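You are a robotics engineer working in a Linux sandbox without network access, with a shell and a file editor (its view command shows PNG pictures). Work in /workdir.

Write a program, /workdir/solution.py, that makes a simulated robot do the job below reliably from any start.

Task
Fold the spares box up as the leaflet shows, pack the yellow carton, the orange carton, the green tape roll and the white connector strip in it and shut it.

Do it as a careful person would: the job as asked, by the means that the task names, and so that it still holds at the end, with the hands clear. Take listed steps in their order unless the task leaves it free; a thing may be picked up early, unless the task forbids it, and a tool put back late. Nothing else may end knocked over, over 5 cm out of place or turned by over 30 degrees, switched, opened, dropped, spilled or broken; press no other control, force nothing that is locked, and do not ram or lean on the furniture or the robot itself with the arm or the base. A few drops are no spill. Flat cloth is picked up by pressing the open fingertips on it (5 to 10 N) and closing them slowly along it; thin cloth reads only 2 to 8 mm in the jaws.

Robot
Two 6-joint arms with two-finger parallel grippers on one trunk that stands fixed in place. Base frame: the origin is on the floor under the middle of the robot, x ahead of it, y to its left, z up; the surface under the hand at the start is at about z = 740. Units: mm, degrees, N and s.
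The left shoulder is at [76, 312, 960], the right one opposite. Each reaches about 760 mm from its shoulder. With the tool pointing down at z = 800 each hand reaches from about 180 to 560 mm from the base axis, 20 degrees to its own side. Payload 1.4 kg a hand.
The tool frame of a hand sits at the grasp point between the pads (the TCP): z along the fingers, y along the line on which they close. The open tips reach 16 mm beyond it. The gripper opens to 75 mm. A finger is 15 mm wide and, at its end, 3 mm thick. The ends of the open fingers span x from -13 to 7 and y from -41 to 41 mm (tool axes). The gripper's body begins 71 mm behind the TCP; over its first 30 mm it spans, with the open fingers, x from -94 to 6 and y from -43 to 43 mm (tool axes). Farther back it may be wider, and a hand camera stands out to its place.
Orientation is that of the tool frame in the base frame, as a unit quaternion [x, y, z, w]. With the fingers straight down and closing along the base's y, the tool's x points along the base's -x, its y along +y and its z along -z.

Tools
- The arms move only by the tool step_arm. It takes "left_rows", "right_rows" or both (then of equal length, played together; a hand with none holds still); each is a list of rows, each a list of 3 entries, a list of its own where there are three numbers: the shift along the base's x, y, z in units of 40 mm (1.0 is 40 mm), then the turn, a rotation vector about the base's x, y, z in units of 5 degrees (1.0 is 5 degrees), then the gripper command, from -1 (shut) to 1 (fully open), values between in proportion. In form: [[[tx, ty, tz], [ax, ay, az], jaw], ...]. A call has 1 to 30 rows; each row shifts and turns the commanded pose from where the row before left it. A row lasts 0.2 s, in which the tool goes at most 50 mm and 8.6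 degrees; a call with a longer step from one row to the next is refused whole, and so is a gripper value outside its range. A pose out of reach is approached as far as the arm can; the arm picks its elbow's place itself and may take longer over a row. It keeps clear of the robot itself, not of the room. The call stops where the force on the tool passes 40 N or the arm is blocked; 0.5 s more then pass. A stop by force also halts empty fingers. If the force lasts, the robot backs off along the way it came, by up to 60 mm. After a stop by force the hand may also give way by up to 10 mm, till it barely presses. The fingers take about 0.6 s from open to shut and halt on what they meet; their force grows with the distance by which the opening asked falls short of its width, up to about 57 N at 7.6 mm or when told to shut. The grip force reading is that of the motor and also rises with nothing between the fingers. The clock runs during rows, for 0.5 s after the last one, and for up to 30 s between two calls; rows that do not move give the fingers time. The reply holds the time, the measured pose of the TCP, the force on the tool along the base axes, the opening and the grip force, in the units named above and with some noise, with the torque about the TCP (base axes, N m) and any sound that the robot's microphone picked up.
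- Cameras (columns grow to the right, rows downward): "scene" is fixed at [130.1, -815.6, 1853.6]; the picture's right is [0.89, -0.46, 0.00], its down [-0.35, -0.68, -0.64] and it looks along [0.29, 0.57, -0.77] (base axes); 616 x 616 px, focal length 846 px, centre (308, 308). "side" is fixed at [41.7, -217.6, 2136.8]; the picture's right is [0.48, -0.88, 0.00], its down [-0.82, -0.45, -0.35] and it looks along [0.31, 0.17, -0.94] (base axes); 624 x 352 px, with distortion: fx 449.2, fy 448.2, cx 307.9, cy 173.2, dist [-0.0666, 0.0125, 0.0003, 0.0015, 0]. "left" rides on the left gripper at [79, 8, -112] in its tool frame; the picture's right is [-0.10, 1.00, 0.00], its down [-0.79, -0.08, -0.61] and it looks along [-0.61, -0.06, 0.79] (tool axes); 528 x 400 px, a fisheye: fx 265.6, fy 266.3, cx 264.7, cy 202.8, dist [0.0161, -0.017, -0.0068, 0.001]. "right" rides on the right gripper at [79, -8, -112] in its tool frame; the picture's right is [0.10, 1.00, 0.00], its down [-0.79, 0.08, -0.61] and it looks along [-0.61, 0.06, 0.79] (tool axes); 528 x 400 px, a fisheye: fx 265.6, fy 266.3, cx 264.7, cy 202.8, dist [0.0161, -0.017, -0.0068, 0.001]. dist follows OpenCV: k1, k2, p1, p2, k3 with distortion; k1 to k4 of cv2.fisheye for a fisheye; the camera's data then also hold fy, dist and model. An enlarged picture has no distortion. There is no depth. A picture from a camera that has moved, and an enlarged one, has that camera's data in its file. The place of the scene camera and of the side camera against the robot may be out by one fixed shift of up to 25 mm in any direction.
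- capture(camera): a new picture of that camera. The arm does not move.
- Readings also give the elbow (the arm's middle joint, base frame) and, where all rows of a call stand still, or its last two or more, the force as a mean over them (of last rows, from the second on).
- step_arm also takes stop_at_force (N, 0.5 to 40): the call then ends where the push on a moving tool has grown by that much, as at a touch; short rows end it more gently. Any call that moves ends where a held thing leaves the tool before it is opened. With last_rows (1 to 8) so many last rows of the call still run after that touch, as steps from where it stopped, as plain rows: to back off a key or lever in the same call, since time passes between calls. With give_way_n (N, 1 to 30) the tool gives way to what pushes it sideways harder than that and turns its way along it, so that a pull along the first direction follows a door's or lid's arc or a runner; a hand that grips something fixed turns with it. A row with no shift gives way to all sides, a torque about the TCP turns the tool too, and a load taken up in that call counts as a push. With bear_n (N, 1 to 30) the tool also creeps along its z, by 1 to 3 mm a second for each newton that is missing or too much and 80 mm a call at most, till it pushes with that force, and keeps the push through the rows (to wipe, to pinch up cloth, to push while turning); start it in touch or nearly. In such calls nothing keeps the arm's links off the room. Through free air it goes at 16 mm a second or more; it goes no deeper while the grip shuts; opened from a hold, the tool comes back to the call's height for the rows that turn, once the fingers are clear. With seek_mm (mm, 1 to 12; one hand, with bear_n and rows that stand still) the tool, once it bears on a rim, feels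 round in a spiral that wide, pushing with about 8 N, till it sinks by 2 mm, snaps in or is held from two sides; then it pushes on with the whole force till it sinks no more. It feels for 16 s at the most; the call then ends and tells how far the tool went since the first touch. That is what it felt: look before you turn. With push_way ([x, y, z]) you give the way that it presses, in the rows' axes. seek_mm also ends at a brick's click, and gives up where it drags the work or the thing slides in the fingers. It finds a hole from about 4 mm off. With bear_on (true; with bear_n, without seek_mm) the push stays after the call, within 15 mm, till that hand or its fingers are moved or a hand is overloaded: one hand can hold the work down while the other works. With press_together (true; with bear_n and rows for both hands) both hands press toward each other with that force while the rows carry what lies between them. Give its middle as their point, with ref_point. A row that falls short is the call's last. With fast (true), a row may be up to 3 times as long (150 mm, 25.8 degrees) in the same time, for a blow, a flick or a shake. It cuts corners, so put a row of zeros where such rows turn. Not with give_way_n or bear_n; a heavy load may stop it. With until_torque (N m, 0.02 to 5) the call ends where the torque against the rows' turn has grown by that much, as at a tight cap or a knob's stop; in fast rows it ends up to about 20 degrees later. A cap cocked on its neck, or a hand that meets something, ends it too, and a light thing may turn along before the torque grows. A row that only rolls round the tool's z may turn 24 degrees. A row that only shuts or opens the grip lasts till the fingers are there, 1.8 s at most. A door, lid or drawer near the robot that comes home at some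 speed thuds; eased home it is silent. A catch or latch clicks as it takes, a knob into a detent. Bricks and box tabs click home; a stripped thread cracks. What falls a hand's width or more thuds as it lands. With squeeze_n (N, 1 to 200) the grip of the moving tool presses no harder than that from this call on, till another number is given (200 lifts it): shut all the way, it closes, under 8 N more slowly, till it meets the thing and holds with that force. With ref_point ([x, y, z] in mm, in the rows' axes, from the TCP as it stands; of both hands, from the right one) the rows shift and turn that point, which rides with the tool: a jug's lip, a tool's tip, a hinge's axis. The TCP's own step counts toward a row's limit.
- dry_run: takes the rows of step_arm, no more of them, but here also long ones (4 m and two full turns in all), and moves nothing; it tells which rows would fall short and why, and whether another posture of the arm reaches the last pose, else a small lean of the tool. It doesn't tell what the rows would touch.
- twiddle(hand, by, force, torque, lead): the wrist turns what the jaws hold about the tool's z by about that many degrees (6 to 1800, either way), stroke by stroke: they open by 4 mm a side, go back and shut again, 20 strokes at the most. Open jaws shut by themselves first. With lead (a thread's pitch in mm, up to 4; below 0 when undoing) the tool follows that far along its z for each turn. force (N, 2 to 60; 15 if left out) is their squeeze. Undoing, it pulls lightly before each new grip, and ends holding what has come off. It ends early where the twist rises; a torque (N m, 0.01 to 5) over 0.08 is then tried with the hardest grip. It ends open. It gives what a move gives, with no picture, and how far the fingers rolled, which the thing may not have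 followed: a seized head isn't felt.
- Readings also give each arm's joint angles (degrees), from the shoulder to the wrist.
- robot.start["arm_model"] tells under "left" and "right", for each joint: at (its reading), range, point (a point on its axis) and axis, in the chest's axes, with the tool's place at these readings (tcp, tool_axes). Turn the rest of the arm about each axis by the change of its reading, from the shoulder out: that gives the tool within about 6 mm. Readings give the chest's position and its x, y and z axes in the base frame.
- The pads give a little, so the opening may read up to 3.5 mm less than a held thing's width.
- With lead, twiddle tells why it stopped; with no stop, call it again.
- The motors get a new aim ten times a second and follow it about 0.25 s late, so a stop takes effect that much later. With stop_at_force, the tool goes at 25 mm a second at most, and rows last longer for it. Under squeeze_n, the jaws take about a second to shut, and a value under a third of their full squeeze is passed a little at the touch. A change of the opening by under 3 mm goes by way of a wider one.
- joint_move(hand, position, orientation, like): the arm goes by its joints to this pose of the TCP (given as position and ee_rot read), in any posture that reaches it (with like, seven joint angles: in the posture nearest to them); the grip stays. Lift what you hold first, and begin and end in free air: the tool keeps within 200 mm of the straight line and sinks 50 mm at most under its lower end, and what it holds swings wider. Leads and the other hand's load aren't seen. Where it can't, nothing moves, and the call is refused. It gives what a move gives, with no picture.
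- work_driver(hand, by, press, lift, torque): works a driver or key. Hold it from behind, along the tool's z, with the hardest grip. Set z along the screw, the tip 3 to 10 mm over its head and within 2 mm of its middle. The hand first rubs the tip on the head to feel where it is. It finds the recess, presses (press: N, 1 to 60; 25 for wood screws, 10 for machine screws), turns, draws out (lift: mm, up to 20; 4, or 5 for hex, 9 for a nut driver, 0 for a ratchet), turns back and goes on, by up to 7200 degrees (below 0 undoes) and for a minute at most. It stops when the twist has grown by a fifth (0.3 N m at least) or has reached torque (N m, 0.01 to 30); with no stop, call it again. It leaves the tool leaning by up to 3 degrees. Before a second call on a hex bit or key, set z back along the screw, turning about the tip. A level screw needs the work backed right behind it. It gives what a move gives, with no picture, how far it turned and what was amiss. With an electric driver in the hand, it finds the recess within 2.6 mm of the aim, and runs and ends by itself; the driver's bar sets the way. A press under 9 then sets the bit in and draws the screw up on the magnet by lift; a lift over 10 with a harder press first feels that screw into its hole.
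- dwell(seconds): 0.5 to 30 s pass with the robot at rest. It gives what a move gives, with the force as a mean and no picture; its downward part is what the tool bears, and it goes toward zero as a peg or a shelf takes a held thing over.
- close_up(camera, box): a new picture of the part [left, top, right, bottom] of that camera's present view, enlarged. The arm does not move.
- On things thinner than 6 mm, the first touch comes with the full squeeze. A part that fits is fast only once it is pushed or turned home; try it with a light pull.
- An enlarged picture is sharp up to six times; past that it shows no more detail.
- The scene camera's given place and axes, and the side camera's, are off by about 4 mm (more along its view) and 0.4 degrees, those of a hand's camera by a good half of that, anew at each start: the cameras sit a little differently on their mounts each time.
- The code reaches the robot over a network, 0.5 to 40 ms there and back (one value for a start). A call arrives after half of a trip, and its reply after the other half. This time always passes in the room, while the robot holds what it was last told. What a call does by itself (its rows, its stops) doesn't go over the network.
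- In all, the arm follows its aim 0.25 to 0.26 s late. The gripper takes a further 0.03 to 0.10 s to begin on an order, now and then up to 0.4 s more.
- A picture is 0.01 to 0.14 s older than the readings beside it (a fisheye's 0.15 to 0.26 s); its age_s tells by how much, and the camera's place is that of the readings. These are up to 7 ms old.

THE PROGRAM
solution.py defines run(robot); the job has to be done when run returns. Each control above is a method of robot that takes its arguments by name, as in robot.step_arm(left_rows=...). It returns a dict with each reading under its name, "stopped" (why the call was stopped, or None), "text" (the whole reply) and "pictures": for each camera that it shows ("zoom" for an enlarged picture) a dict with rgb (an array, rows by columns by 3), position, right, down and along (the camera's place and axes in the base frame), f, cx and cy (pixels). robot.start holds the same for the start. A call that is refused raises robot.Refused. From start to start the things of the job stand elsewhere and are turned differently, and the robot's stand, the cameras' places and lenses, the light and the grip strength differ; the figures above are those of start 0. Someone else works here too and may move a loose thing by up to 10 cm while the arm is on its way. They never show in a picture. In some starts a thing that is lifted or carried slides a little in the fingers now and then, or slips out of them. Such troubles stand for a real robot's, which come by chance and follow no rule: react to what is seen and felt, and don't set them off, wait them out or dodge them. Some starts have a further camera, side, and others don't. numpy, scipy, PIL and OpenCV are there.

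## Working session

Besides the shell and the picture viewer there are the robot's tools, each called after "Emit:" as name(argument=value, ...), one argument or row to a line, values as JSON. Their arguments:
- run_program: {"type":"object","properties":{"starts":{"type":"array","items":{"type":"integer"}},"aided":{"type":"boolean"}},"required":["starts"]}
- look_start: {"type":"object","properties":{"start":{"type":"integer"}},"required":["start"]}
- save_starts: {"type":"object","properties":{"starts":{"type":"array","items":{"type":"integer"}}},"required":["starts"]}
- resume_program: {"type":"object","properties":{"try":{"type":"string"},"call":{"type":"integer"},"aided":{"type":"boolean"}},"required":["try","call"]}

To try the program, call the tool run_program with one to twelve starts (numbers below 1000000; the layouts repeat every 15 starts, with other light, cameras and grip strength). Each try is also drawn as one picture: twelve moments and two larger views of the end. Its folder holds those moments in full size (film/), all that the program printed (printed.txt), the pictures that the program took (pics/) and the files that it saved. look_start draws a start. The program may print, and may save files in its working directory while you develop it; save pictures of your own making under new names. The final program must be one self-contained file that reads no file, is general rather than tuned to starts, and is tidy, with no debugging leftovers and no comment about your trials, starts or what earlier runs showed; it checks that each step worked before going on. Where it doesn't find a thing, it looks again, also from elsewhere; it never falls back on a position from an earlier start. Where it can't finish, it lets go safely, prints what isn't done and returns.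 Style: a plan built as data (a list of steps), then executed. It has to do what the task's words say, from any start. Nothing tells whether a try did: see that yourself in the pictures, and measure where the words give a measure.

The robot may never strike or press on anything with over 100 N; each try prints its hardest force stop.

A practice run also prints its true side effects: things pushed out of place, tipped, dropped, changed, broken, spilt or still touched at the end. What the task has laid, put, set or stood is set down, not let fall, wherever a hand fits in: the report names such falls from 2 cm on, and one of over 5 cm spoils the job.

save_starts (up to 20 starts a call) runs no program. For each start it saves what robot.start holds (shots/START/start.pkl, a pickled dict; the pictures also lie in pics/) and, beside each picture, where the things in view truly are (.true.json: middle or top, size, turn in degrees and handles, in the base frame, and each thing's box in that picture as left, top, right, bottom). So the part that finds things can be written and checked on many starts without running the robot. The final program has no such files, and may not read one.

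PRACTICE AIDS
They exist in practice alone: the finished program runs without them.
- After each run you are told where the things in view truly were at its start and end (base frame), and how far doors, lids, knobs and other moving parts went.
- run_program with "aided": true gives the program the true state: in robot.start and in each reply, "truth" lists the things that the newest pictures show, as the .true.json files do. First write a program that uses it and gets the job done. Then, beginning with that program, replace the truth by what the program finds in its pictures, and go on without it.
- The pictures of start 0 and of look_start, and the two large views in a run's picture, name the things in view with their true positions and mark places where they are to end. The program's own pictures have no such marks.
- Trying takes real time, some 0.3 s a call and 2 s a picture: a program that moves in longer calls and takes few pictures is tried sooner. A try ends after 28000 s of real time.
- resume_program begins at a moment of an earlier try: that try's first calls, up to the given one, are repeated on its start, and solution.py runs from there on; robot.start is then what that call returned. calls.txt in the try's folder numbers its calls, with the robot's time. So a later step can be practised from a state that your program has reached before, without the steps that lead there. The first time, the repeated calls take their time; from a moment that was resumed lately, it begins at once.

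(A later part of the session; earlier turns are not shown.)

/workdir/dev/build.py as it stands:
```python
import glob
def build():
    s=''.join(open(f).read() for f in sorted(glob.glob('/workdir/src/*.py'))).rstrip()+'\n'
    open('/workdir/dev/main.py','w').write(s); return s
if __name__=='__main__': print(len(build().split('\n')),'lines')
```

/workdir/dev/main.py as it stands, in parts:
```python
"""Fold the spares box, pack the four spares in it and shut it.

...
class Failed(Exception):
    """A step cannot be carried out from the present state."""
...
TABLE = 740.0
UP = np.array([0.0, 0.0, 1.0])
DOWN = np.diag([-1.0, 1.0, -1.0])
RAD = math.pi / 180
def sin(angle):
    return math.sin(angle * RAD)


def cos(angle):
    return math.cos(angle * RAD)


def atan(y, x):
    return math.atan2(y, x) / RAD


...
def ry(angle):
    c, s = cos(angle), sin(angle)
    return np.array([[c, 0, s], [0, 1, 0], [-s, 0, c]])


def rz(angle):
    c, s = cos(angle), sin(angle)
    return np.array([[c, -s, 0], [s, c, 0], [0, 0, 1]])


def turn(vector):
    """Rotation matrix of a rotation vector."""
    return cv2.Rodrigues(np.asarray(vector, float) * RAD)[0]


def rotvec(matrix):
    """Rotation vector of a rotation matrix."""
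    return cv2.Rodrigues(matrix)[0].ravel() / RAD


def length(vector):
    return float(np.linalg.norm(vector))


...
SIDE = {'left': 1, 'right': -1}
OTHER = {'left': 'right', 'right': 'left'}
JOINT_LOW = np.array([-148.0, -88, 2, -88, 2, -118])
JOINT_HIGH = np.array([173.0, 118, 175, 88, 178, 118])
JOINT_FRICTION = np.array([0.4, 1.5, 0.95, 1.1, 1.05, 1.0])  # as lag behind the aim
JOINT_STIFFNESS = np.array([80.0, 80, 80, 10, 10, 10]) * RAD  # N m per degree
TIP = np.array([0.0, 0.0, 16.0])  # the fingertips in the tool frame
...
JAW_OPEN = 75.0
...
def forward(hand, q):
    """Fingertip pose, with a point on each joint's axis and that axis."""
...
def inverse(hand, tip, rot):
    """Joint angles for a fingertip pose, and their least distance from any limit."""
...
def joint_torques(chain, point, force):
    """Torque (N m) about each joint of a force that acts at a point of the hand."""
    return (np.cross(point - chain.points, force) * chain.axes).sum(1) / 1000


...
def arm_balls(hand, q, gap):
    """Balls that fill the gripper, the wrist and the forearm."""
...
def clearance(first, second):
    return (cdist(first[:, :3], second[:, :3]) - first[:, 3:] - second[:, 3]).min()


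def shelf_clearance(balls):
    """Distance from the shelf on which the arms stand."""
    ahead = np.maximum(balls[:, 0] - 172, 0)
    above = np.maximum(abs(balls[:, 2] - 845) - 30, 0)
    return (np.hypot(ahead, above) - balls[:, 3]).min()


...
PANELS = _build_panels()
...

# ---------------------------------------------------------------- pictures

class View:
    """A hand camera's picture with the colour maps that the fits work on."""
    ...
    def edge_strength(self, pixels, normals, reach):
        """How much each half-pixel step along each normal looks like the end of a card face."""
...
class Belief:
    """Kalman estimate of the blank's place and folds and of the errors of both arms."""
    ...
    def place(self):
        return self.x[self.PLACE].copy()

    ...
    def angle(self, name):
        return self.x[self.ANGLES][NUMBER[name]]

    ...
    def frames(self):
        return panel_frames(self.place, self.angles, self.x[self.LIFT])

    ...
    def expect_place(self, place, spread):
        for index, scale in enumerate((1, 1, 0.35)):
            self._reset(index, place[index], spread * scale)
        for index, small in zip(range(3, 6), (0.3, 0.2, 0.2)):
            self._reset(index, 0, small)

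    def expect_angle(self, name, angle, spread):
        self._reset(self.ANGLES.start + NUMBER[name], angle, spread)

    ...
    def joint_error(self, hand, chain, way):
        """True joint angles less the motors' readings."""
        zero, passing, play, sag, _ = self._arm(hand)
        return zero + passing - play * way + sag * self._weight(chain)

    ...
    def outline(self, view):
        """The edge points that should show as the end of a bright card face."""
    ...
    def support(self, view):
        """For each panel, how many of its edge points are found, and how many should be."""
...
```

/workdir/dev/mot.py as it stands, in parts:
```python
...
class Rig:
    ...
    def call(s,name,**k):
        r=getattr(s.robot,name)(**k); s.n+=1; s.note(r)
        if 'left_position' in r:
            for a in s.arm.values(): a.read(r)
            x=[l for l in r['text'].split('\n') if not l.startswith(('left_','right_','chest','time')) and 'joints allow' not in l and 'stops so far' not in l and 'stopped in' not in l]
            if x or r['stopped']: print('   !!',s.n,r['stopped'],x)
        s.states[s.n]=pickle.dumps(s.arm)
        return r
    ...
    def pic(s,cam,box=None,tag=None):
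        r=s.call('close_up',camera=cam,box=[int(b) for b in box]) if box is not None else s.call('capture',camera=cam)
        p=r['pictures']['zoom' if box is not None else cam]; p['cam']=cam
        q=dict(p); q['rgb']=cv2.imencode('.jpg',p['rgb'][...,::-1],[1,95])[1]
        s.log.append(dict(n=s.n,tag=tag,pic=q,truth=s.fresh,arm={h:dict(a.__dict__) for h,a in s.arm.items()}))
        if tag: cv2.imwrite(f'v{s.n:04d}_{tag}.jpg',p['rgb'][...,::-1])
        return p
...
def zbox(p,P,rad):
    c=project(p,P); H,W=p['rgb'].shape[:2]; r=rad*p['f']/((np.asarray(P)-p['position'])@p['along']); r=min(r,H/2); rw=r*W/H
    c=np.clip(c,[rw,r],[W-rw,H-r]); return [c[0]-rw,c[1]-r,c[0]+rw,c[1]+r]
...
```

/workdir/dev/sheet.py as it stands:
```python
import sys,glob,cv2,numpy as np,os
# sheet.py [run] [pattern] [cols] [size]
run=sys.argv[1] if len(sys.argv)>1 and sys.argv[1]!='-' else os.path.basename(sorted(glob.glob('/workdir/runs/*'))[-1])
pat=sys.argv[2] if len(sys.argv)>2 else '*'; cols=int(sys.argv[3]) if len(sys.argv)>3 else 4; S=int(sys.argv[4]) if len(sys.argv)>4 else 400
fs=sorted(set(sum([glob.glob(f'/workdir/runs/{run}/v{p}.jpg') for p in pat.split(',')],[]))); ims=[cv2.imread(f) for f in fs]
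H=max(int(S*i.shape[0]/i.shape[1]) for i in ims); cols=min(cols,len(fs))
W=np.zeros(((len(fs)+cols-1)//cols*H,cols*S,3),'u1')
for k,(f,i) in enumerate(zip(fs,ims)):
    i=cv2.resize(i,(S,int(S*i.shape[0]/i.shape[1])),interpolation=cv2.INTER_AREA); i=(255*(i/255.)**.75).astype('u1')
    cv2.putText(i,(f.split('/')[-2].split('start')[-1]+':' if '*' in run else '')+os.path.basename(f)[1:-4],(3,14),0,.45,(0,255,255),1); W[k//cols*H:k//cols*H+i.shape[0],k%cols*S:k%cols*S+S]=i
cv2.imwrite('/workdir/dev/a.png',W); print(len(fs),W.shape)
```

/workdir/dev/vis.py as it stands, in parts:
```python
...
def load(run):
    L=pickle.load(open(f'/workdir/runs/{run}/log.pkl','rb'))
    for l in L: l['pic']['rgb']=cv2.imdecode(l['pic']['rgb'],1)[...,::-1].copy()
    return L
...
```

```bash
cd /workdir/src && cat > 50_motion.py <<'E'
# ---------------------------------------------------------------- moving the arms

# A true fingertip pose with the jaws' gap, the force to press with, and where along the
# closing line that force acts.
Pose = namedtuple('Pose', 'tip rot gap force lever', defaults=(np.zeros(3), 0.0))


def between(first, second, part):
    rot = turn(rotvec(second.rot @ first.rot.T) * part) @ first.rot
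    return Pose(*(a + (b - a) * part for a, b in zip(first, second)))._replace(rot=rot)


def raised(hand, pose, height):
    """The pose at least so high over the table, leaning out as far as the arm needs."""
    tip = np.array([*pose.tip[:2], max(pose.tip[2], TABLE + height)])
    axis = rz(atan(tip[1] - 300 * SIDE[hand], tip[0] - 60))[:, 1]
    for lean in sorted(range(-60, 41, 4), key=abs):
        rot = turn(axis * lean) @ pose.rot
        q, margin = inverse(hand, tip, rot)
        if margin > 5 and shelf_clearance(arm_balls(hand, q, pose.gap)) > 8:
            return Pose(tip, rot, pose.gap)
    raise Failed(f'the {hand} hand cannot rise over {tip.round()}')


class Arm:
    """Drives one soft arm along true poses, making up for its errors and its friction."""

    def __init__(self, cell, hand, reply):
        self.cell, self.hand = cell, hand
        self.way = np.zeros(6)
        self.read(reply)
        self.restart(self.gap)

    def read(self, reply):
        rounded = np.delete(reply[f'{self.hand}_joint angles'], 2)
        rot = forward(self.hand, rounded).rot
        self.motors = inverse(self.hand, reply[f'{self.hand}_position'] + rot @ TIP, rot)[0]
        self.gap = reply[f'{self.hand}_finger_gap']

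    def restart(self, gap):
        """After a stop the robot aims at the pose that it has got to."""
        self.aim, self.last_turn = self.motors.copy(), self.motors.copy()
        self.trim = np.zeros(6)
        self.goal = self.pose()._replace(gap=gap)

    def joints(self):
        chain = forward(self.hand, self.motors)
        return self.motors + self.cell.belief.joint_error(self.hand, chain, self.way)

    def pose(self):
        return Pose(*forward(self.hand, self.joints())[:2], self.gap)

    def balls(self):
        return arm_balls(self.hand, self.joints(), self.gap)

    def _aim_for(self, pose):
        """Motor aim that brings the hand to the pose, coming from the pose before."""
        q, margin = inverse(self.hand, pose.tip, pose.rot)
        if margin < -1:
            raise Failed(f'{pose.tip.round()} is out of the {self.hand} hand\'s reach')
        chain, error = forward(self.hand, q), self.cell.belief.joint_error
        step = q - error(self.hand, chain, 0) - self.last_turn
        step[abs(step) < 0.12] = 0
        self.trim *= np.exp(-abs(step) / 3) * (step * self.way >= 0)
        self.way = np.where(step != 0, np.sign(step), self.way)
        self.last_turn += step
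        load = joint_torques(chain, pose.tip + pose.rot[:, 1] * pose.lever, pose.force)
        return (q - error(self.hand, chain, self.way) + self.way * JOINT_FRICTION + self.trim
                + load / JOINT_STIFFNESS)

    def _play(self, aims, options):
        """Send (motor aim, gap) pairs as rows. Gives False if the robot stopped."""
        rows, reached, before = [], [], self.aim
        for aim, gap in aims + aims[-1:]:
            aim = np.clip(aim, np.maximum(JOINT_LOW + 0.5, [-999, -999, 18, -999, -999, -999]),
                          JOINT_HIGH - 0.5)
            start, end = forward(self.hand, before), forward(self.hand, aim)
            count = 1 + int(max(length(end.tip - start.tip) / 44,
                                length(rotvec(end.rot @ start.rot.T)) / 8))
            for q in np.linspace(before, aim, count + 1)[1:]:
                end = forward(self.hand, q)
                shift = end.tip - start.tip - (end.rot - start.rot) @ TIP
                rows.append([(shift / 40).tolist(), (rotvec(end.rot @ start.rot.T) / 5).tolist(),
                             float(np.clip(2 * gap / JAW_OPEN - 1, -1, 1))])
                reached.append((q, gap))
                start = end
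            before = aim
        for first in range(0, len(rows), 30):
            self.aim, gap = reached[first:first + 30][-1]
            reply = self.cell.call('step_arm', **{f'{self.hand}_rows': rows[first:first + 30]},
                                   **options)
            if reply['stopped']:
                self.restart(0 if gap == 0 else self.gap)
                return False
        return True

    def move(self, *poses, speed=120, spin=30, **options):
        """Go through the poses on straight lines. Gives False if the robot stopped."""
        aims, start = [], self.goal
        for pose in poses:
            seconds = max(length(pose.tip - start.tip) / speed,
                          length(rotvec(pose.rot @ start.rot.T)) / spin,
                          length(pose.force - start.force) / 25)
            count = max(1, math.ceil(seconds / 0.2))
            for i in range(count):
                step = between(start, pose, (i + 1) / count)
                aims.append((self._aim_for(step), step.gap))
            start = pose
        self.goal = start
        return self._play(aims, options)

    def settle(self, tolerance=1.2):
        """Creep onto the goal in free air."""
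        for _ in range(3):
            if length(self.pose().tip - self.goal.tip) < tolerance:
                return
            miss = inverse(self.hand, self.goal.tip, self.goal.rot)[0] - self.joints()
            miss[abs(miss) < (0.08, 0.08, 0.1, 0.15, 0.2, 0.5)] = 0
            aim, way = self.aim, self.way
            self._aim_for(self.goal)
            self.way = np.where(miss != 0, np.sign(miss), way)
            self.trim = np.zeros(6)
            plain = self._aim_for(self.goal)
            self.trim = np.where(self.way == way, aim + miss - plain, -0.15 * self.way * JOINT_FRICTION)
            self._play([(plain + self.trim, self.goal.gap)] * 2, {})

    def route(self, pose, height):
        """Poses that lead over everything on the table to the given one."""
        start, end = raised(self.hand, self.goal, height), raised(self.hand, pose, height)
        for stops in ([start, end], [start, self.rest_pose(), end]):
            path, clear = [start], True
            for first, second in zip(stops, stops[1:]):
                q0, q1 = (inverse(self.hand, p.tip, p.rot)[0] for p in (first, second))
                for q in np.linspace(q0, q1, 2 + int(abs(q1 - q0).max() / 6))[1:]:
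                    path.append(raised(self.hand, Pose(*forward(self.hand, q)[:2], pose.gap), height))
                    clear = clear and self.cell.room_for(self.hand, path[-1])
            if clear:
                return path + [pose]
        raise Failed(f'no clear way for the {self.hand} hand')

    def travel(self, pose, height=0):
        path = self.route(pose, max(height, self.cell.safe_height()))
        if not self.move(*path, speed=200, spin=38):
            raise Failed(f'the {self.hand} hand was stopped on its way')

    def rest_pose(self):
        return Pose(np.array([300.0, 340 * SIDE[self.hand], 950]), DOWN, self.goal.gap)

    def park(self):
        if length(self.goal.tip - self.rest_pose().tip) > 5:
            self.travel(self.rest_pose())


E
cat > 60_cell.py <<'E'
# ---------------------------------------------------------------- the workplace

class Cell:
    """The robot with all that it knows of the table."""

    def __init__(self, robot):
        self.robot = robot
        self.belief = Belief()
        self.arms = {hand: Arm(self, hand, robot.start) for hand in SIDE}

    def call(self, name, **arguments):
        reply = getattr(self.robot, name)(**arguments)
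        if 'left_position' in reply:
            for arm in self.arms.values():
                arm.read(reply)
        return reply

    def picture(self, hand):
        picture = self.call('capture', camera=hand)['pictures'][hand]
        return View(picture, hand, self.arms[hand].motors, self.arms[hand].way)

    def look(self, hand):
        return self.belief.update(self.picture(hand))

    def safe_height(self):
        rots, shifts = self.belief.frames()
        top = max((panel.outline @ rot[2, :2]).max() + shift[2]
                  for panel, rot, shift in zip(PANELS.values(), rots, shifts))
        return max(top - TABLE, 20) + 50

    def room_for(self, hand, pose):
        balls = arm_balls(hand, inverse(hand, pose.tip, pose.rot)[0], pose.gap)
        return shelf_clearance(balls) > 3 and clearance(balls, self.arms[OTHER[hand]].balls()) > 10


class Site:
    """Frame on the table under a crease: x outward across it, y along it, z up."""

    def __init__(self, place, name, facing, along=0):
        panel = PANELS[name]
        self.axes = rz(place[2] + atan(*panel.outward[::-1]))
        self.origin = (np.array([place[0], place[1], TABLE]) + rz(place[2]) @ [*panel.crease, 0]
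                       + self.axes[:, 1] * along)
        self.facing = facing

    def pose(self, out, up, tilt, gap, shift=0, press=0, at=0):
        """The hand with its jaws across the crease and its top leaning outward by tilt.

        The point (out, up) lies on the line of the fingertips, shift outward of their middle;
        the hand presses down on the point of that line that lies at outward of their middle.
        """
        rot = self.axes @ ry(tilt) @ rz(-90 * self.facing) @ DOWN
        tip = self.origin + self.axes @ [out, 0, up] - rot[:, 1] * self.facing * shift
        return Pose(tip, rot, gap, -press * UP, at * self.facing)

    def locate(self, pose, shift=0):
        """The (out, up, tilt) of a pose."""
        across = pose.rot[:, 1] * self.facing
        out, _, up = (pose.tip + across * shift - self.origin) @ self.axes
        return out, up, atan(-across[2], across @ self.axes[:, 0])


E
cd ..; cat > dev/wrap.py <<'E'
import sys,pickle,os,time
sys.path.insert(0,'/workdir/dev')
import main
from main import *
np.set_printoptions(precision=1,suppress=True,linewidth=200)
LOG=[]; CK={}; TR={}; FRESH={}
short=lambda n:''.join(w[0] for w in n.split())
def note(r):
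    if 'truth' in r:
        FRESH.clear(); FRESH.update({t['name'].replace('spares box ',''):t for t in r['truth']}); TR.update(FRESH)
_call=Cell.call
def call(s,name,**k):
    r=_call(s,name,**k); s.n=getattr(s,'n',0)+1; note(r); s.F={h:np.array(r.get(h+'_force',[0,0,0])) for h in SIDE}
    if name=='capture': s.lastpic=r['pictures'][k['camera']]
    else:
        x=[l for l in r['text'].split('\n') if not l.startswith(('left_','right_','chest','time')) and 'joints allow' not in l and 'stops so far' not in l and 'stopped in' not in l]
        if x or r['stopped']: print('   !!',s.n,(r['stopped'] or '')[:90],x or '')
    return r
Cell.call=call
def draw(rgb,B,v,S=1):
    im=cv2.resize(rgb[...,::-1],None,fx=S,fy=S,interpolation=cv2.INTER_CUBIC); B.aim(v); o=B.outline(v)
    if len(o.panel):
        f=v.edge_strength(o.pixels,o.normals,1).max(1)>.09
        for p,k in zip(o.pixels,f): cv2.circle(im,tuple(int(x) for x in ((p+.5)*S-.5)*16),20,(255,255,0) if k else (0,0,255),-1,cv2.LINE_AA,4)
    return im
_pic=Cell.picture
def picture(s,h):
    v=_pic(s,h); v.n=s.n; v.pic=s.lastpic; del s.lastpic
    if not MOCK: LOG.append(dict(n=s.n,pic=dict(v.pic,rgb=cv2.imencode('.png',v.pic['rgb'])[1]),hand=h,motors=v.motors,way=v.way,belief=pickle.dumps(s.belief),truth=dict(FRESH)))
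    return v
Cell.picture=picture
_upd=Belief.update; MOCK=[]
def update(s,v):
    if MOCK: return True
    ok=_upd(s,v)
    if hasattr(v,'n'):
        cv2.imwrite(f'v{v.n:04d}_{v.hand[0]}.jpg',draw(v.pic['rgb'],s,v)); s.sup=s.support(v).sum(1)
        if not ok: print('   NOFIT',v.n,s.sup)
    return ok
Belief.update=update
def ckpt(c,tag=''):
    r=c.robot; c.robot=None; CK[c.n]=pickle.dumps((c,TR)); c.robot=r; print('CK',c.n,tag)
def begin(robot,run=None,n=None):
    if run:
        old=pickle.load(open(f'/workdir/runs/{run}/ck.pkl','rb')); CK.update({k:v for k,v in old.items() if k<=n}); c,t=pickle.loads(old[n]); TR.update(t); c.robot=robot
    else: c=Cell(robot); c.n=0
    robot.cell=c; note(robot.start); return c
def end(): pickle.dump(CK,open('ck.pkl','wb')); pickle.dump(LOG,open('log.pkl','wb'))
def state(c,t='',names=None):
    B=c.belief; b=FRESH.get('spares box')
    print(c.n,t,B.place,(*b['centre'][:2],b['yaw'],b['tilt']) if b else '',' '.join('%s=%d/%s'%(short(n),round(B.angle(n)),'%d'%round(FRESH[n]['now']) if n in FRESH else '?') for n in (names or PANELS) if names or abs(B.angle(n))>3 or abs(FRESH.get(n,{}).get('now',0))>3),getattr(B,'sup',''))
def shot(c,tag,P=None,rad=170,cam='scene'):
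    if MOCK: return
    import mot
    p=c.fixed[cam]; P=np.r_[c.belief.place[:2],770] if P is None else P
    r=c.call('close_up',camera=cam,box=[int(x) for x in mot.zbox(p,P,rad)]); cv2.imwrite(f'v{c.n:04d}_s{tag}.jpg',r['pictures']['zoom']['rgb'][...,::-1])
def load(run):
    L=pickle.load(open(f'/workdir/runs/{run}/log.pkl','rb'))
    for l in L: l['pic']['rgb']=cv2.imdecode(l['pic']['rgb'],1)
    return L
E
cat > dev/mock.py <<'E'
import sys,os,json,glob,runpy; sys.path.insert(0,'/workdir/dev')
import build; build.build()
import wrap as W
from wrap import *
W.MOCK.append(1)
class Mock:
    class Refused(Exception): pass
    def __init__(s,st):
        s.start=pickle.load(open(f'/workdir/shots/{st}/start.pkl','rb')); T={}
        for f in glob.glob(f'/workdir/shots/{st}/pics/*.true.json'):
            for t in json.load(open(f))['things']: T[t['name']]=t
        s.start['truth']=list(T.values())
    def step_arm(s,**k):
        r=dict(stopped=None,text='time')
        for h,a in s.cell.arms.items():
            q=inverse(h,a.goal.tip,a.goal.rot)[0]; q=q-s.cell.belief.joint_error(h,forward(h,q),a.way); c=forward(h,q)
            r.update({h+'_joint angles':np.insert(q,2,0),h+'_position':c.tip-c.rot@TIP,h+'_finger_gap':a.goal.gap or s.zero,h+'_force':[0,0,0],h+'_gripper_force':0})
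        return r
    zero=50
    def dwell(s,**k): return s.step_arm()
    def capture(s,camera): return dict(s.step_arm(),pictures=s.start['pictures'])
os.makedirs('/tmp/mock',exist_ok=True); os.chdir('/tmp/mock')
runpy.run_path('/workdir/solution.py')['run'](Mock(int(sys.argv[1]))); print('MOCK OK')
E
cat > dev/ex.py <<'E'
from wrap import *
def init(c):
    b=TR['spares box']; c.belief.expect_place([*b['centre'][:2],b['yaw']],8); c.fixed={k:c.robot.start['pictures'][k] for k in ('scene','side')}
    for h in ('right','left'):
        a=c.arms[h]; p=c.belief.place
        for y,r in ((-40,50),(120,-50)) if h=='right' else ((260,-60),(230,10)):
            a.travel(raised(h,Pose(np.array([p[0]-40,p[1]+y,850]),rz(r)@DOWN,75),0)); c.look(h)
        a.park()
    state(c,'init')
def rep(c,a,S,t,name,shift=0):
    b=FRESH.get('spares box',{}); print(' ',c.n,t,'gap',a.gap,np.array(S.locate(a.pose(),shift*a.gap/2)),[FRESH.get(n,{}).get('now') for n in ([name] if isinstance(name,str) else name)],b.get('centre'),b.get('tilt'),'F',c.F[a.hand])
def relook(c,h,names,place=None,sp=10):
    B=c.belief; B.expect_place(B.place if place is None else place,sp)
    for n,(v,s) in names.items(): B.expect_angle(n,v,s)
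    c.look(h); state(c,'look')
def p1(c,h,name,fc,L,roll,N=20,F=16,along=0,G=75,names=None):
    a=c.arms[h]; B=c.belief; S=Site(B.place,name,fc,along); o=L+3; names=names or [name]
    a.travel(S.pose(o,14,6,G,G/2)); c.look(h); S=Site(B.place,name,fc,along)
    a.move(S.pose(o,3,6,G,G/2)); a.settle()
    a.move(S.pose(o,-3,6,G,G/2),S.pose(o,-1,4,G,G/2,N,G/2),speed=15); rep(c,a,S,'dn',names,1)
    a.move(*[S.pose(o-1,-1,4-.5*k,G-4*k,G/2-2*k,N,0) for k in range(1,7)],squeeze_n=F); rep(c,a,S,'sq',names,-1)
    g=a.gap; ui=S.locate(a.pose(),-g/2)[0]
    a.move(*[S.pose(ui,2,-t,0,-g/2,N,-g/2) for t in range(0,13,3)]); rep(c,a,S,'r12',names,-1)
    t=12; ok=a.gap>30
    if ok:
        g=a.gap; ui=S.locate(a.pose(),-g/2)[0]; t=roll
        a.move(*[S.pose(ui,2,-x,0,-g/2,N*(1-x/110),-g/2) for x in np.linspace(15,roll,int(roll/5))]); rep(c,a,S,'roll',names,-1)
    a.move(*[S.pose(ui,2,-t,x,-x/2,6,-x/2) for x in (g-4,g,g+4,g+8,g+12,g+16)]); a.move(S.pose(ui-8,30,-t,min(75,g+16),-g/2-8))
    rep(c,a,S,'rel',names,-1); a.move(S.pose(10,70,-8,75))
    relook(c,h,{n:(max(0,t/len(names)-24),8) for n in names}); return ok
def p2(c,h,name,fc,L,t,along=0,names=None):
    a=c.arms[h]; B=c.belief; S=Site(B.place,name,fc,along); names=names or [name]; al=sum(B.angle(n) for n in names)
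    eo,eu=L*cos(al),L*sin(al)+1.4; s=min((eu-3)/cos(t),.6*L); rel=al+t; g=min(70,s/math.tan(rel*RAD)+16)
    P=lambda al,t,s,g,d:S.pose(L*cos(al)-s*sin(t),L*sin(al)+1.4-s*cos(t),t,g,d)
    a.travel(P(al,t,-12,g,g/2-5)); c.look(h); S=Site(B.place,name,fc,along)
    a.move(P(al,t,s+2,g,g/2-5),speed=40); rep(c,a,S,'in s=%d'%s,names,1)
    a.move(*[P(al,t,s+2,x,max(x,g/2)/2-3) for x in np.linspace(g,0,6)],squeeze_n=200); rep(c,a,S,'sq',names,1)
    a.move(*[P(x,t,s,0,0) for x in np.linspace(al,90-t,4)],speed=30); rep(c,a,S,'up',names)
    a.move(*[P(90-x,x,s,0,0) for x in np.linspace(t,0,6)],speed=30); rep(c,a,S,'90',names)
def over(c,h,name,fc,th,r=14,along=0,names=None):
    a=c.arms[h]; B=c.belief; S=Site(B.place,name,fc,along); names=names or [name]
    G=lambda th,gap,r=r:S.pose(-r*sin(th),1.4+r*cos(th),-th,gap)
    a.move(*[G(-5,x) for x in np.linspace(a.gap,0,4)],G(0,0),G(0,0),squeeze_n=200); rep(c,a,S,'grip',names)
    a.move(*[G(x,0) for x in np.linspace(0,th,7)]); rep(c,a,S,'over %d'%th,names)
    a.move(G(max(th-28,-5),0),G(max(-5,th-32),20,r+2),G(0,60,r+6)); rep(c,a,S,'open',names)
E
cat > solution.py <<'E'
import sys
sys.path.insert(0,'/workdir/dev')
from ex import *
def run(robot):
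  c=begin(robot); a=c.arms['right']; B=c.belief
  try:
    init(c); ckpt(c)
    for k in range(3):
        if p1(c,'right','left side',-1,48,35): break
    ckpt(c)
    p2(c,'right','left side',-1,48,28); shot(c,'p2'); ckpt(c)
    if a.gap>1:
      S=Site(B.place,'left side',-1); a.move(S.pose(0,35,0,9),S.pose(0,35,0,9),S.pose(0,15,0,9),speed=50)
      for th in (0,20,35):
        over(c,'right','left side',-1,th); relook(c,'right',{'left side':(65+th,10)})
    ckpt(c)
  finally: end()
E
python3 dev/mock.py 14 | tail -30
```

```text
10 init [ 443. -263.  -14.] (443.0, -263.0, -14.0, 0)  
CK 10 
  14 dn gap 75 [51. -1.  4.] [0.0] [443.0, -263.0, 741.0] 0 F [0 0 0]
  15 sq gap 51 [-1.  -0.1  1. ] [0.0] [443.0, -263.0, 741.0] 0 F [0 0 0]
  16 r12 gap 50 [ -0.6   2.1 -12. ] [0.0] [443.0, -263.0, 741.0] 0 F [0 0 0]
  17 roll gap 50 [ -0.7   2.  -35. ] [0.0] [443.0, -263.0, 741.0] 0 F [0 0 0]
  19 rel gap 66 [ -8.7  30.  -35. ] [0.0] [443.0, -263.0, 741.0] 0 F [0 0 0]
21 look [ 443. -263.  -14.] (443.0, -263.0, -14.0, 0) ls=11/0 
CK 21 Traceback (most recent call last):
  File "/workdir/dev/mock.py", line 23, in <module>
    runpy.run_path('/workdir/solution.py')['run'](Mock(int(sys.argv[1]))); print('MOCK OK')
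    ~~~~~~~~~~~~~~~~~~~~~~~~~~~~~~~~~~~~~~~~~~~~~^^^^^^^^^^^^^^^^^^^^^^^^
  File "/workdir/solution.py", line 11, in run
    p2(c,'right','left side',-1,48,28); shot(c,'p2'); ckpt(c)
    ~~^^^^^^^^^^^^^^^^^^^^^^^^^^^^^^^^
  File "/workdir/dev/ex.py", line 35, in p2
    a.travel(P(al,t,-12,g,g/2-5)); c.look(h); S=Site(B.place,name,fc,along)
    ~~~~~~~~^^^^^^^^^^^^^^^^^^^^^
  File "/workdir/dev/main.py", line 689, in travel
    path = self.route(pose, max(height, self.cell.safe_height()))
  File "/workdir/dev/main.py", line 676, in route
    start, end = raised(self.hand, self.goal, height), raised(self.hand, pose, height)
                                                       ~~~~~~^^^^^^^^^^^^^^^^^^^^^^^^^
  File "/workdir/dev/main.py", line 569, in raised
    raise Failed(f'the {hand} hand cannot rise over {tip.round()}')
main.Failed: the right hand cannot rise over [ 315. -231.  810.]
```

```bash
cd /workdir; sed -i "s/'left side',-1/'left side',1/g" solution.py; python3 dev/mock.py 14 | tail -4
```

```text
  39 open gap 60 [ 0.  21.4 -0. ] [0.0] [443.0, -263.0, 741.0] 0 F [0 0 0]
40 look [ 443. -263.  -14.] (443.0, -263.0, -14.0, 0) ls=100/0 
CK 40 
MOCK OK
```

Emit:
run_program(
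  starts=[14],
  aided=true,
)

```text
start 14: the program ran to its end; ended at 82 s after 43 calls; force stops 1, the hardest at 40 N; side effects: none; picture: runs/036_start14/film.png
truly, at the start (base frame, mm): spares box middle [443.0, -263.0, 741.0], turned -14.0 degrees; yellow carton middle [357.0, 113.0, 749.0], turned 131.0 degrees; spares box inside top [443.0, -261.0, 743.0], turned -14.0 degrees; orange carton middle [723.0, 91.0, 749.0], turned -16.0 degrees; green tape roll middle [465.0, 114.0, 749.0], turned 155.0 degrees; white connector strip middle [542.0, 188.0, 748.0], turned -163.0 degrees; brass thumb nut middle [355.0, 515.0, 747.0], turned -90.0 degrees; spares box left side middle [335.0, -236.0, 741.0], turned to 0.0 degrees (shut 90.0, open 0.0); rusty burr middle [355.0, 425.0, 755.0], turned -90.0 degrees; ring burr middle [355.0, 590.0, 752.0], turned -90.0 degrees; coffee grinder middle [495.0, 515.0, 808.0], turned -90.0 degrees; spares box left back ear middle [361.0, -134.0, 741.0], turned to 0.0 degrees (shut 90.0, open 0.0); spares box back wall middle [468.0, -160.0, 741.0], turned to -0.0 degrees (shut 90.0, open 0.0); spares box left front ear middle [309.0, -341.0, 741.0], turned to -0.0 degrees (shut 90.0, open 0.0); spares box front wall middle [417.0, -366.0, 741.0], turned to -0.0 degrees (shut 90.0, open 0.0); new burr middle [400.0, 355.0, 755.0], turned -90.0 degrees
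truly, at the end (base frame, mm): spares box middle [386.0, -265.0, 741.0], turned -19.0 degrees; yellow carton middle [357.0, 113.0, 749.0], turned 131.0 degrees; spares box inside top [387.0, -264.0, 743.0], turned -19.0 degrees; orange carton middle [723.0, 91.0, 749.0], turned -16.0 degrees; green tape roll middle [465.0, 114.0, 749.0], turned 155.0 degrees; white connector strip middle [542.0, 188.0, 748.0], turned -163.0 degrees; spares box left side middle [284.0, -231.0, 753.0], turned to 29.4 degrees (shut 90.0, open 0.0); spares box left back ear middle [318.0, -131.0, 753.0], turned to 0.1 degrees (shut 90.0, open 0.0); spares box left front ear middle [250.0, -333.0, 753.0], turned to 0.0 degrees (shut 90.0, open 0.0); spares box back wall middle [420.0, -165.0, 741.0], turned to 0.0 degrees (shut 90.0, open 0.0); spares box front wall middle [352.0, -366.0, 742.0], turned to 0.0 degrees (shut 90.0, open 0.0); spares box wall top middle [343.0, -392.0, 742.0], turned to -0.0 degrees (shut 90.0, open 0.0); spares box inner wall middle [335.0, -417.0, 742.0], turned to -0.0 degrees (shut 90.0, open 0.0); spares box right side middle [491.0, -301.0, 742.0], turned to 1.0 degrees (shut 90.0, open 0.0); spares box left lid wing middle [358.0, -35.0, 742.0], turned to 0.5 degrees (shut 90.0, open 0.0); spares box right back ear middle [524.0, -201.0, 742.0], turned to 0.2 degrees (shut 90.0, open 0.0)
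truly, parts that move: spares box left side turns from 90 (shut) to 0 (open) degrees: 0 at the start, 0 to 84.9 on the way, 29.4 at the end; spares box left back ear turns from 90 (shut) to 0 (open) degrees: 0 at the start, 0 to 0.1 on the way, 0.1 at the end; spares box back wall turns from 90 (shut) to 0 (open) degrees: -0 at the start, -0.2 to 0.2 on the way, 0 at the end; spares box left front ear turns from 90 (shut) to 0 (open) degrees: -0 at the start, -0 to -0 on the way, 0 at the end; spares box front wall turns from 90 (shut) to 0 (open) degrees: -0 at the start, -0 to 0.3 on the way, 0 at the end; spares box wall top turns from 90 (shut) to 0 (open) degrees: -0 at the start, -0 to -0 on the way, -0 at the end; spares box inner wall turns from 90 (shut) to 0 (open) degrees: 0 at the start, 0 to 0 on the way, -0 at the end; spares box right side turns from 90 (shut) to 0 (open) degrees: 0 at the start, 0 to 1.5 on the way, 1 at the end
10 init [ 443.9 -263.6  -14.5] (443.0, -263.0, -14.0, 0)  [290. 298.]
CK 10 
  16 dn gap 74.8 [52.4 -4.5  3.4] [0.0] [443.0, -263.0, 741.0] 0 F [-2.3  0.1 19.2]
  17 sq gap 64.0 [-14.8  -1.6   2.5] [0.0] [441.0, -263.0, 741.0] 0 F [-3.6 -4.7 20.2]
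  18 r12 gap 62.2 [-15.   -2.6 -11.7] [19.7] [441.0, -263.0, 741.0] 0 F [-5.2 -0.1 19.9]
  19 roll gap 37.0 [-14.7  -3.2 -32.7] [9.8] [441.0, -262.0, 741.0] 0 F [-6.3  0.  12.2]
  21 rel gap 74.0 [-22.9  30.2 -34.6] [9.8] [441.0, -262.0, 741.0] 0 F [-0.8  0.4 -4. ]
23 look [ 445.3 -261.8  -14.1] (441.0, -262.0, -14.0, 0) ls=9/10 [216. 219.]
CK 23 
   !! 26 stopped in row 4 (right hand): the force on the tool passed its limit at 40 N (the reading 
  26 in s=6 gap 25.7 [52.7  1.5 27.6] [9.8] [441.0, -262.0, 741.0] 0 F [-0.3  0.8 -0.3]
  27 sq gap 7.3 [32.9  8.3 31.5] [18.8] [452.0, -266.0, 741.0] 0 F [0.4 0.8 8. ]
  28 up gap 2.1 [16.6 41.  29.1] [56.1] [447.0, -261.0, 744.0] 2 F [-1.3  0.1 -6. ]
  29 90 gap 2.0 [-8.2 43.2  2. ] [84.9] [453.0, -261.0, 742.0] 1 F [-6.6 -2.4  0.5]
   !! 30  ['2.43 times; it has an f, cx and cy of its own']
CK 30 
  32 grip gap 0.0 [-2.2 13.9  0.4] [28.5] [462.0, -264.0, 741.0] 0 F [-6.3 -1.2  2.4]
  33 over 0 gap 0.0 [-2.1 13.8  0.3] [28.5] [462.0, -264.0, 741.0] 0 F [-6.2 -1.7  2.2]
  34 open gap 60.0 [-0.2 20.  -0.1] [29.4] [426.0, -264.0, 741.0] 0 F [-6.4 -1.1  0.6]
35 look [ 427.5 -264.6  -16.7] (426.0, -264.0, -16.0, 0) ls=65/29 [144. 194.]
  36 grip gap 0.0 [ 1.2 13.  -0.4] [29.4] [412.0, -266.0, 741.0] 0 F [-6.2 -1.8  1.3]
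  37 over 20 gap 0.0 [ -4.5  11.6 -20. ] [29.4] [412.0, -266.0, 741.0] 0 F [-8.  -1.9  2.3]
  38 open gap 59.8 [ 0.6 19.4  0. ] [29.4] [404.0, -265.0, 741.0] 0 F [-6.9 -1.3  2.2]
39 look [ 406.5 -265.1  -18.1] (404.0, -265.0, -18.0, 0) ls=85/29 [143. 182.]
  40 grip gap 0.0 [ 1.9 13.2 -0.3] [29.4] [386.0, -265.0, 741.0] 0 F [-6.  -1.5  2.2]
  41 over 35 gap 0.0 [ -8.7   9.7 -34.5] [29.4] [386.0, -265.0, 741.0] 0 F [-7.4 -0.4  2.7]
  42 open gap 60.0 [ 4.5 20.6 -0.8] [29.4] [386.0, -265.0, 741.0] 0 F [ 6.   1.1 -2.4]
43 look [ 390.  -264.2  -18.5] (386.0, -265.0, -19.0, 0) ls=100/29 [132. 140.]
CK 43
```

```bash
cd /workdir; python3 dev/sheet.py - '*' 4 400
```

```text
11 (1200, 1600, 3)
```

```bash
cd /workdir; cat > solution.py <<'E'
import sys
sys.path.insert(0,'/workdir/dev')
from ex import *
def run(robot):
  c=begin(robot,'036_start14',30); a=c.arms['right']; B=c.belief; n='left side'
  def tp(): b=TR['spares box']; B.expect_place([b['centre'][0]+3,b['centre'][1],b['yaw']],4); B.expect_angle(n,TR[n]['now'] if not MOCK else 30,2); return Site(B.place,n,1)
  try:
    S=tp()
    for th,hold in ((0,0),(0,30),(20,0),(38,0),(38,30),(None,0)):
      p=a.goal; a.move(p._replace(gap=0)); a.move(p._replace(gap=30),p._replace(gap=30,tip=p.tip-p.rot[:,2]*40),speed=150); rep(c,a,S,'free',n)
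      c.call('dwell',seconds=10); rep(c,a,S,'10s',n); S=tp(); ckpt(c)
      if th is None: break
      p2(c,'right',n,1,48,20); S=tp(); r=S.locate(a.pose())[1]; S.origin[0]=355
      a.move(*[S.pose(-r*sin(x),r*cos(x),-x,0) for x in np.linspace(0,th,7)]); rep(c,a,S,'over',n)
      if hold: c.call('dwell',seconds=hold); rep(c,a,S,'held',n)
  finally: end()
E
python3 dev/mock.py 14 | tail -1
```

```text
  71 over gap 50 [-15.8  20.1 -38. ] [0.0] [443.0, -263.0, 741.0] 0 F [0 0 0]Traceback (most recent call last):
  File "/workdir/dev/mock.py", line 23, in <module>
    runpy.run_path('/workdir/solution.py')['run'](Mock(int(sys.argv[1]))); print('MOCK OK')
    ~~~~~~~~~~~~~~~~~~~~~~~~~~~~~~~~~~~~~~~~~~~~~^^^^^^^^^^^^^^^^^^^^^^^^
  File "/workdir/solution.py", line 10, in run
    p=a.goal; a.move(p._replace(gap=0)); a.move(p._replace(gap=30),p._replace(gap=30,tip=p.tip-p.rot[:,2]*40),speed=150); rep(c,a,S,'free',n)
                                         ~~~~~~^^^^^^^^^^^^^^^^^^^^^^^^^^^^^^^^^^^^^^^^^^^^^^^^^^^^^^^^^^^^^^^^^^^^^^^^^
  File "/workdir/dev/main.py", line 654, in move
    aims.append((self._aim_for(step), step.gap))
                 ~~~~~~~~~~~~~^^^^^^
  File "/workdir/dev/main.py", line 607, in _aim_for
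    raise Failed(f'{pose.tip.round()} is out of the {self.hand} hand\'s reach')
main.Failed: [ 382. -249.  776.] is out of the right hand's reach
```

Emit:
resume_program(
  try="036_start14",
  call=30,
  aided=true,
)

```text
start 14: the program crashed; ended at 199 s after 42 calls; force stops 1, the hardest at 40 N; side effects: sb box left side is still touched; picture: runs/037_start14/film.png
truly, at the start (base frame, mm): spares box middle [443.0, -263.0, 741.0], turned -14.0 degrees; yellow carton middle [357.0, 113.0, 749.0], turned 131.0 degrees; spares box inside top [443.0, -261.0, 743.0], turned -14.0 degrees; orange carton middle [723.0, 91.0, 749.0], turned -16.0 degrees; green tape roll middle [465.0, 114.0, 749.0], turned 155.0 degrees; white connector strip middle [542.0, 188.0, 748.0], turned -163.0 degrees; brass thumb nut middle [355.0, 515.0, 747.0], turned -90.0 degrees; spares box left side middle [335.0, -236.0, 741.0], turned to 0.0 degrees (shut 90.0, open 0.0); rusty burr middle [355.0, 425.0, 755.0], turned -90.0 degrees; ring burr middle [355.0, 590.0, 752.0], turned -90.0 degrees; coffee grinder middle [495.0, 515.0, 808.0], turned -90.0 degrees; spares box left back ear middle [361.0, -134.0, 741.0], turned to 0.0 degrees (shut 90.0, open 0.0); spares box back wall middle [468.0, -160.0, 741.0], turned to -0.0 degrees (shut 90.0, open 0.0); spares box left front ear middle [309.0, -341.0, 741.0], turned to -0.0 degrees (shut 90.0, open 0.0); spares box front wall middle [417.0, -366.0, 741.0], turned to -0.0 degrees (shut 90.0, open 0.0); new burr middle [400.0, 355.0, 755.0], turned -90.0 degrees
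truly, at the end (base frame, mm): spares box middle [447.0, -262.0, 742.0], turned -5.0 degrees; yellow carton middle [357.0, 113.0, 749.0], turned 131.0 degrees; spares box inside top [447.0, -261.0, 743.0], turned -5.0 degrees; orange carton middle [723.0, 91.0, 749.0], turned -16.0 degrees; green tape roll middle [465.0, 114.0, 749.0], turned 155.0 degrees; white connector strip middle [542.0, 188.0, 748.0], turned -163.0 degrees; spares box left side middle [375.0, -256.0, 761.0], turned to 125.7 degrees (shut 90.0, open 0.0); spares box left back ear middle [384.0, -151.0, 761.0], turned to 0.0 degrees (shut 90.0, open 0.0); spares box left front ear middle [365.0, -363.0, 761.0], turned to 0.0 degrees (shut 90.0, open 0.0); spares box back wall middle [456.0, -157.0, 742.0], turned to -0.0 degrees (shut 90.0, open 0.0); spares box front wall middle [437.0, -368.0, 742.0], turned to 0.2 degrees (shut 90.0, open 0.0); spares box wall top middle [434.0, -395.0, 742.0], turned to -0.0 degrees (shut 90.0, open 0.0); spares box inner wall middle [432.0, -422.0, 742.0], turned to -0.0 degrees (shut 90.0, open 0.0); spares box right side middle [557.0, -273.0, 742.0], turned to 1.1 degrees (shut 90.0, open 0.0); spares box right back ear middle [566.0, -168.0, 742.0], turned to 0.7 degrees (shut 90.0, open 0.0); spares box left lid wing middle [366.0, -45.0, 742.0], turned to 0.0 degrees (shut 90.0, open 0.0)
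truly, parts that move: spares box left side turns from 90 (shut) to 0 (open) degrees: 0 at the start, 0 to 125.7 on the way, 125.7 at the end; spares box left back ear turns from 90 (shut) to 0 (open) degrees: 0 at the start, 0 to 0.1 on the way, 0 at the end; spares box back wall turns from 90 (shut) to 0 (open) degrees: -0 at the start, -0.3 to 0.6 on the way, -0 at the end; spares box left front ear turns from 90 (shut) to 0 (open) degrees: -0 at the start, -0 to -0 on the way, 0 at the end; spares box front wall turns from 90 (shut) to 0 (open) degrees: -0 at the start, -0 to 0.3 on the way, 0.2 at the end; spares box wall top turns from 90 (shut) to 0 (open) degrees: -0 at the start, -0 to -0 on the way, -0 at the end; spares box inner wall turns from 90 (shut) to 0 (open) degrees: 0 at the start, 0 to 0 on the way, -0 at the end; spares box right side turns from 90 (shut) to 0 (open) degrees: 0 at the start, 0 to 1.5 on the way, 1.1 at the end
457.0, -264.0, 742.0] 1 F [ 2.9  2.5 -3.2]
  48 up gap 2.0 [ 5.8 20.4 20.5] [67.6] [460.0, -263.0, 745.0] 2 F [-1.9  1.  -4.2]
  49 90 gap 2.0 [-6.4 19.7  1.4] [86.8] [468.0, -263.0, 744.0] 1 F [-7.5 -1.5  2.3]
  50 over gap 2.0 [ 1.7 19.  -0. ] [88.0] [441.0, -264.0, 743.0] 1 F [ 6.9  0.5 -3. ]
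  51 held gap 2.0 [ 2.2 19.7  0.1] [87.6] [440.0, -263.0, 744.0] 1 F [ 3.7  0.  -2.6]
  53 free gap 29.9 [-0.5 60.5  0.2] [50.3] [455.0, -264.0, 742.0] 0 F [ 0.  -1.5 -4. ]
  54 10s gap 29.9 [-0.8 61.6  0.2] [50.3] [455.0, -264.0, 742.0] 0 F [ 0.1 -0.2 -2.5]
CK 54 
  57 in s=28 gap 25.9 [29.2  4.6 18.8] [50.3] [455.0, -264.0, 742.0] 0 F [-5.  -0.6  2.6]
  58 sq gap 1.8 [15.9 11.7 21. ] [67.9] [449.0, -264.0, 742.0] 0 F [ 3.5  0.2 -3.5]
  59 up gap 1.8 [ 5.3 20.4 20.7] [67.3] [455.0, -262.0, 745.0] 2 F [-1.9  1.2 -4.8]
  60 90 gap 1.8 [-5.4 19.5  1.2] [86.9] [462.0, -262.0, 744.0] 2 F [-6.7 -1.   1. ]
  61 over gap 1.8 [-12.6  16.1 -18.6] [107.5] [447.0, -262.0, 743.0] 1 F [-7.5 -0.4  2. ]
  63 free gap 29.9 [-21.9  53.9 -19.8] [57.2] [468.0, -263.0, 742.0] 0 F [ 0.9  1.1 -4.8]
  64 10s gap 29.9 [-22.3  55.4 -19.7] [57.2] [468.0, -263.0, 742.0] 0 F [ 1.   0.7 -2.6]
CK 64 
  67 in s=28 gap 23.3 [25.3  7.2 18.7] [57.2] [468.0, -263.0, 742.0] 0 F [-6.1 -0.2  2.9]
  68 sq gap 2.8 [14.3 13.4 20.5] [68.0] [465.0, -262.0, 742.0] 0 F [ 4.6  0.8 -3.2]
  69 up gap 2.8 [ 6.2 17.  20. ] [69.0] [468.0, -263.0, 744.0] 1 F [-6.5 -0.8  1.9]
  70 90 gap 2.5 [-4.3 18.4  1. ] [87.1] [474.0, -263.0, 744.0] 1 F [-7.2 -0.5  1.8]
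  71 over gap 2.5 [-15.6  11.5 -36.8] [125.7] [447.0, -262.0, 742.0] 0 F [-8.7 -0.8  3.1]
Traceback (most recent call last):
  File "solution.py", line 10, in run
    p=a.goal; a.move(p._replace(gap=0)); a.move(p._replace(gap=30),p._replace(gap=30,tip=p.tip-p.rot[:,2]*40),speed=150); rep(c,a,S,'free',n)
                                         ~~~~~~^^^^^^^^^^^^^^^^^^^^^^^^^^^^^^^^^^^^^^^^^^^^^^^^^^^^^^^^^^^^^^^^^^^^^^^^^
  File "/workdir/dev/main.py", line 654, in move
    aims.append((self._aim_for(step), step.gap))
                 ~~~~~~~~~~~~~^^^^^^
  File "/workdir/dev/main.py", line 607, in _aim_for
    raise Failed(f'{pose.tip.round()} is out of the {self.hand} hand\'s reach')
main.Failed: [ 391. -258.  786.] is out of the right hand's reach
```

```bash
cd /workdir; head -20 runs/037_start14/printed.txt | cut -c1-90; cat > solution.py <<'E'
import sys
sys.path.insert(0,'/workdir/dev')
from ex import *
def run(robot):
  c=begin(robot,'037_start14',64); a=c.arms['right']; B=c.belief; n='left side'
  def tp(): b=TR['spares box']; B.expect_place([b['centre'][0]+3,b['centre'][1],b['yaw']],4); B.expect_angle(n,TR[n]['now'] if not MOCK else 50,2); return Site(B.place,n,1)
  try:
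    S=tp()
    for th,hold,cyc in ((38,0,0),(38,30,0),(38,0,5),(48,0,0)):
      import io,contextlib
      with contextlib.redirect_stdout(io.StringIO()): p2(c,'right',n,1,48,20)
      S=tp(); r=20; S.origin[0]=320
      G=lambda x,g=0,r=r:S.pose(-r*sin(x),r*cos(x),-x,g)
      a.move(*[G(x) for x in np.linspace(0,th,7)]); rep(c,a,S,'over',n)
      for k in range(cyc): a.move(G(th/2),G(-15),G(th/2),G(th))
      if hold: c.call('dwell',seconds=hold); rep(c,a,S,'held',n)
      a.move(G(th/2),G(0)); S.origin[0]=350; a.move(G(0)); rep(c,a,S,'back',n)
      a.move(*[G(0,x) for x in range(0,50,3)],G(0,50,70)); rep(c,a,S,'free',n); S=tp(); ckpt(c)
  finally: end()
E
python3 dev/mock.py 14 | tail -1
```

```text
  32 free gap 29.8 [10.4 83.9  0.4] [42.3] [464.0, -262.0, 742.0] 0 F [-0.7  0.2 -3.5]
  33 10s gap 29.8 [10.3 85.1  0.3] [42.3] [464.0, -262.0, 742.0] 0 F [-0.7  1.2 -3.4]
CK 33 
  36 in s=28 gap 30.9 [32.4  0.9 19.1] [42.3] [464.0, -262.0, 742.0] 0 F [-4.3 -0.6  3.7]
  37 sq gap 1.9 [15.6 10.1 22. ] [66.7] [459.0, -264.0, 742.0] 0 F [ 5.1  1.7 -4.7]
  38 up gap 1.9 [ 5.5 18.7 20.3] [67.8] [464.0, -262.0, 745.0] 2 F [-6.  -1.7  2.3]
  39 90 gap 1.9 [-6.3 19.3  1.5] [86.0] [473.0, -262.0, 745.0] 2 F [-7.  -1.4  1.3]
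  40 over gap 1.9 [-0.6 18.6  0. ] [87.2] [443.0, -262.0, 745.0] 2 F [ 6.5  1.1 -2.1]
  42 free gap 30.0 [-0.7 60.8  0.2] [48.4] [459.0, -263.0, 742.0] 0 F [-1.1 -0.8 -4.6]
  43 10s gap 30.0 [-0.8 62.   0.1] [48.4] [459.0, -263.0, 742.0] 0 F [-0.8 -0.2 -2.2]
CK 43 
  46 in s=28 gap 27.5 [31.2  3.7 19. ] [48.4] [459.0, -263.0, 742.0] 0 F [-5.5 -1.6  3.7]
  47 sq gap 2.0 [13.6 13.7 21.8] [66.5] [457.0, -264.0, 742.0] 1 F [ 2.9  2.5 -3.2]
  48 up gap 2.0 [ 5.8 20.4 20.5] [67.6] [460.0, -263.0, 745.0] 2 F [-1.9  1.  -4.2]
  49 90 gap 2.0 [-6.4 19.7  1.4] [86.8] [468.0, -263.0, 744.0] 1 F [-7.5 -1.5  2.3]
  50 over gap 2.0 [ 1.7 19.  -0. ] [88.0] [441.0, -264.0, 743.0] 1 F [ 6.9  0.5 -3. ]
  51 held gap 2.0 [ 2.2 19.7  0.1] [87.6] [440.0, -263.0, 744.0] 1 F [ 3.7  0.  -2.6]
  53 free gap 29.9 [-0.5 60.5  0.2] [50.3] [455.0, -264.0, 742.0] 0 F [ 0.  -1.5 -4. ]
  54 10s gap 29.9 [-0.8 61.6  0.2] [50.3] [455.0, -264.0, 742.0] 0 F [ 0.1 -0.2 -2.5]
CK 54 
CK 100 Traceback (most recent call last):
  File "/workdir/dev/mock.py", line 23, in <module>
    runpy.run_path('/workdir/solution.py')['run'](Mock(int(sys.argv[1]))); print('MOCK OK')
    ~~~~~~~~~~~~~~~~~~~~~~~~~~~~~~~~~~~~~~~~~~~~~^^^^^^^^^^^^^^^^^^^^^^^^
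  File "/workdir/solution.py", line 14, in run
    a.move(*[G(x) for x in np.linspace(0,th,7)]); rep(c,a,S,'over',n)
    ~~~~~~^^^^^^^^^^^^^^^^^^^^^^^^^^^^^^^^^^^^^^
  File "/workdir/dev/main.py", line 654, in move
    aims.append((self._aim_for(step), step.gap))
                 ~~~~~~~~~~~~~^^^^^^
  File "/workdir/dev/main.py", line 607, in _aim_for
    raise Failed(f'{pose.tip.round()} is out of the {self.hand} hand\'s reach')
main.Failed: [ 334. -246.  753.] is out of the right hand's reach
```

```bash
cd /workdir; sed -i 's/(48,0,0)/(44,0,0)/' solution.py; python3 dev/mock.py 14 | tail -1
```

```text
MOCK OK
```

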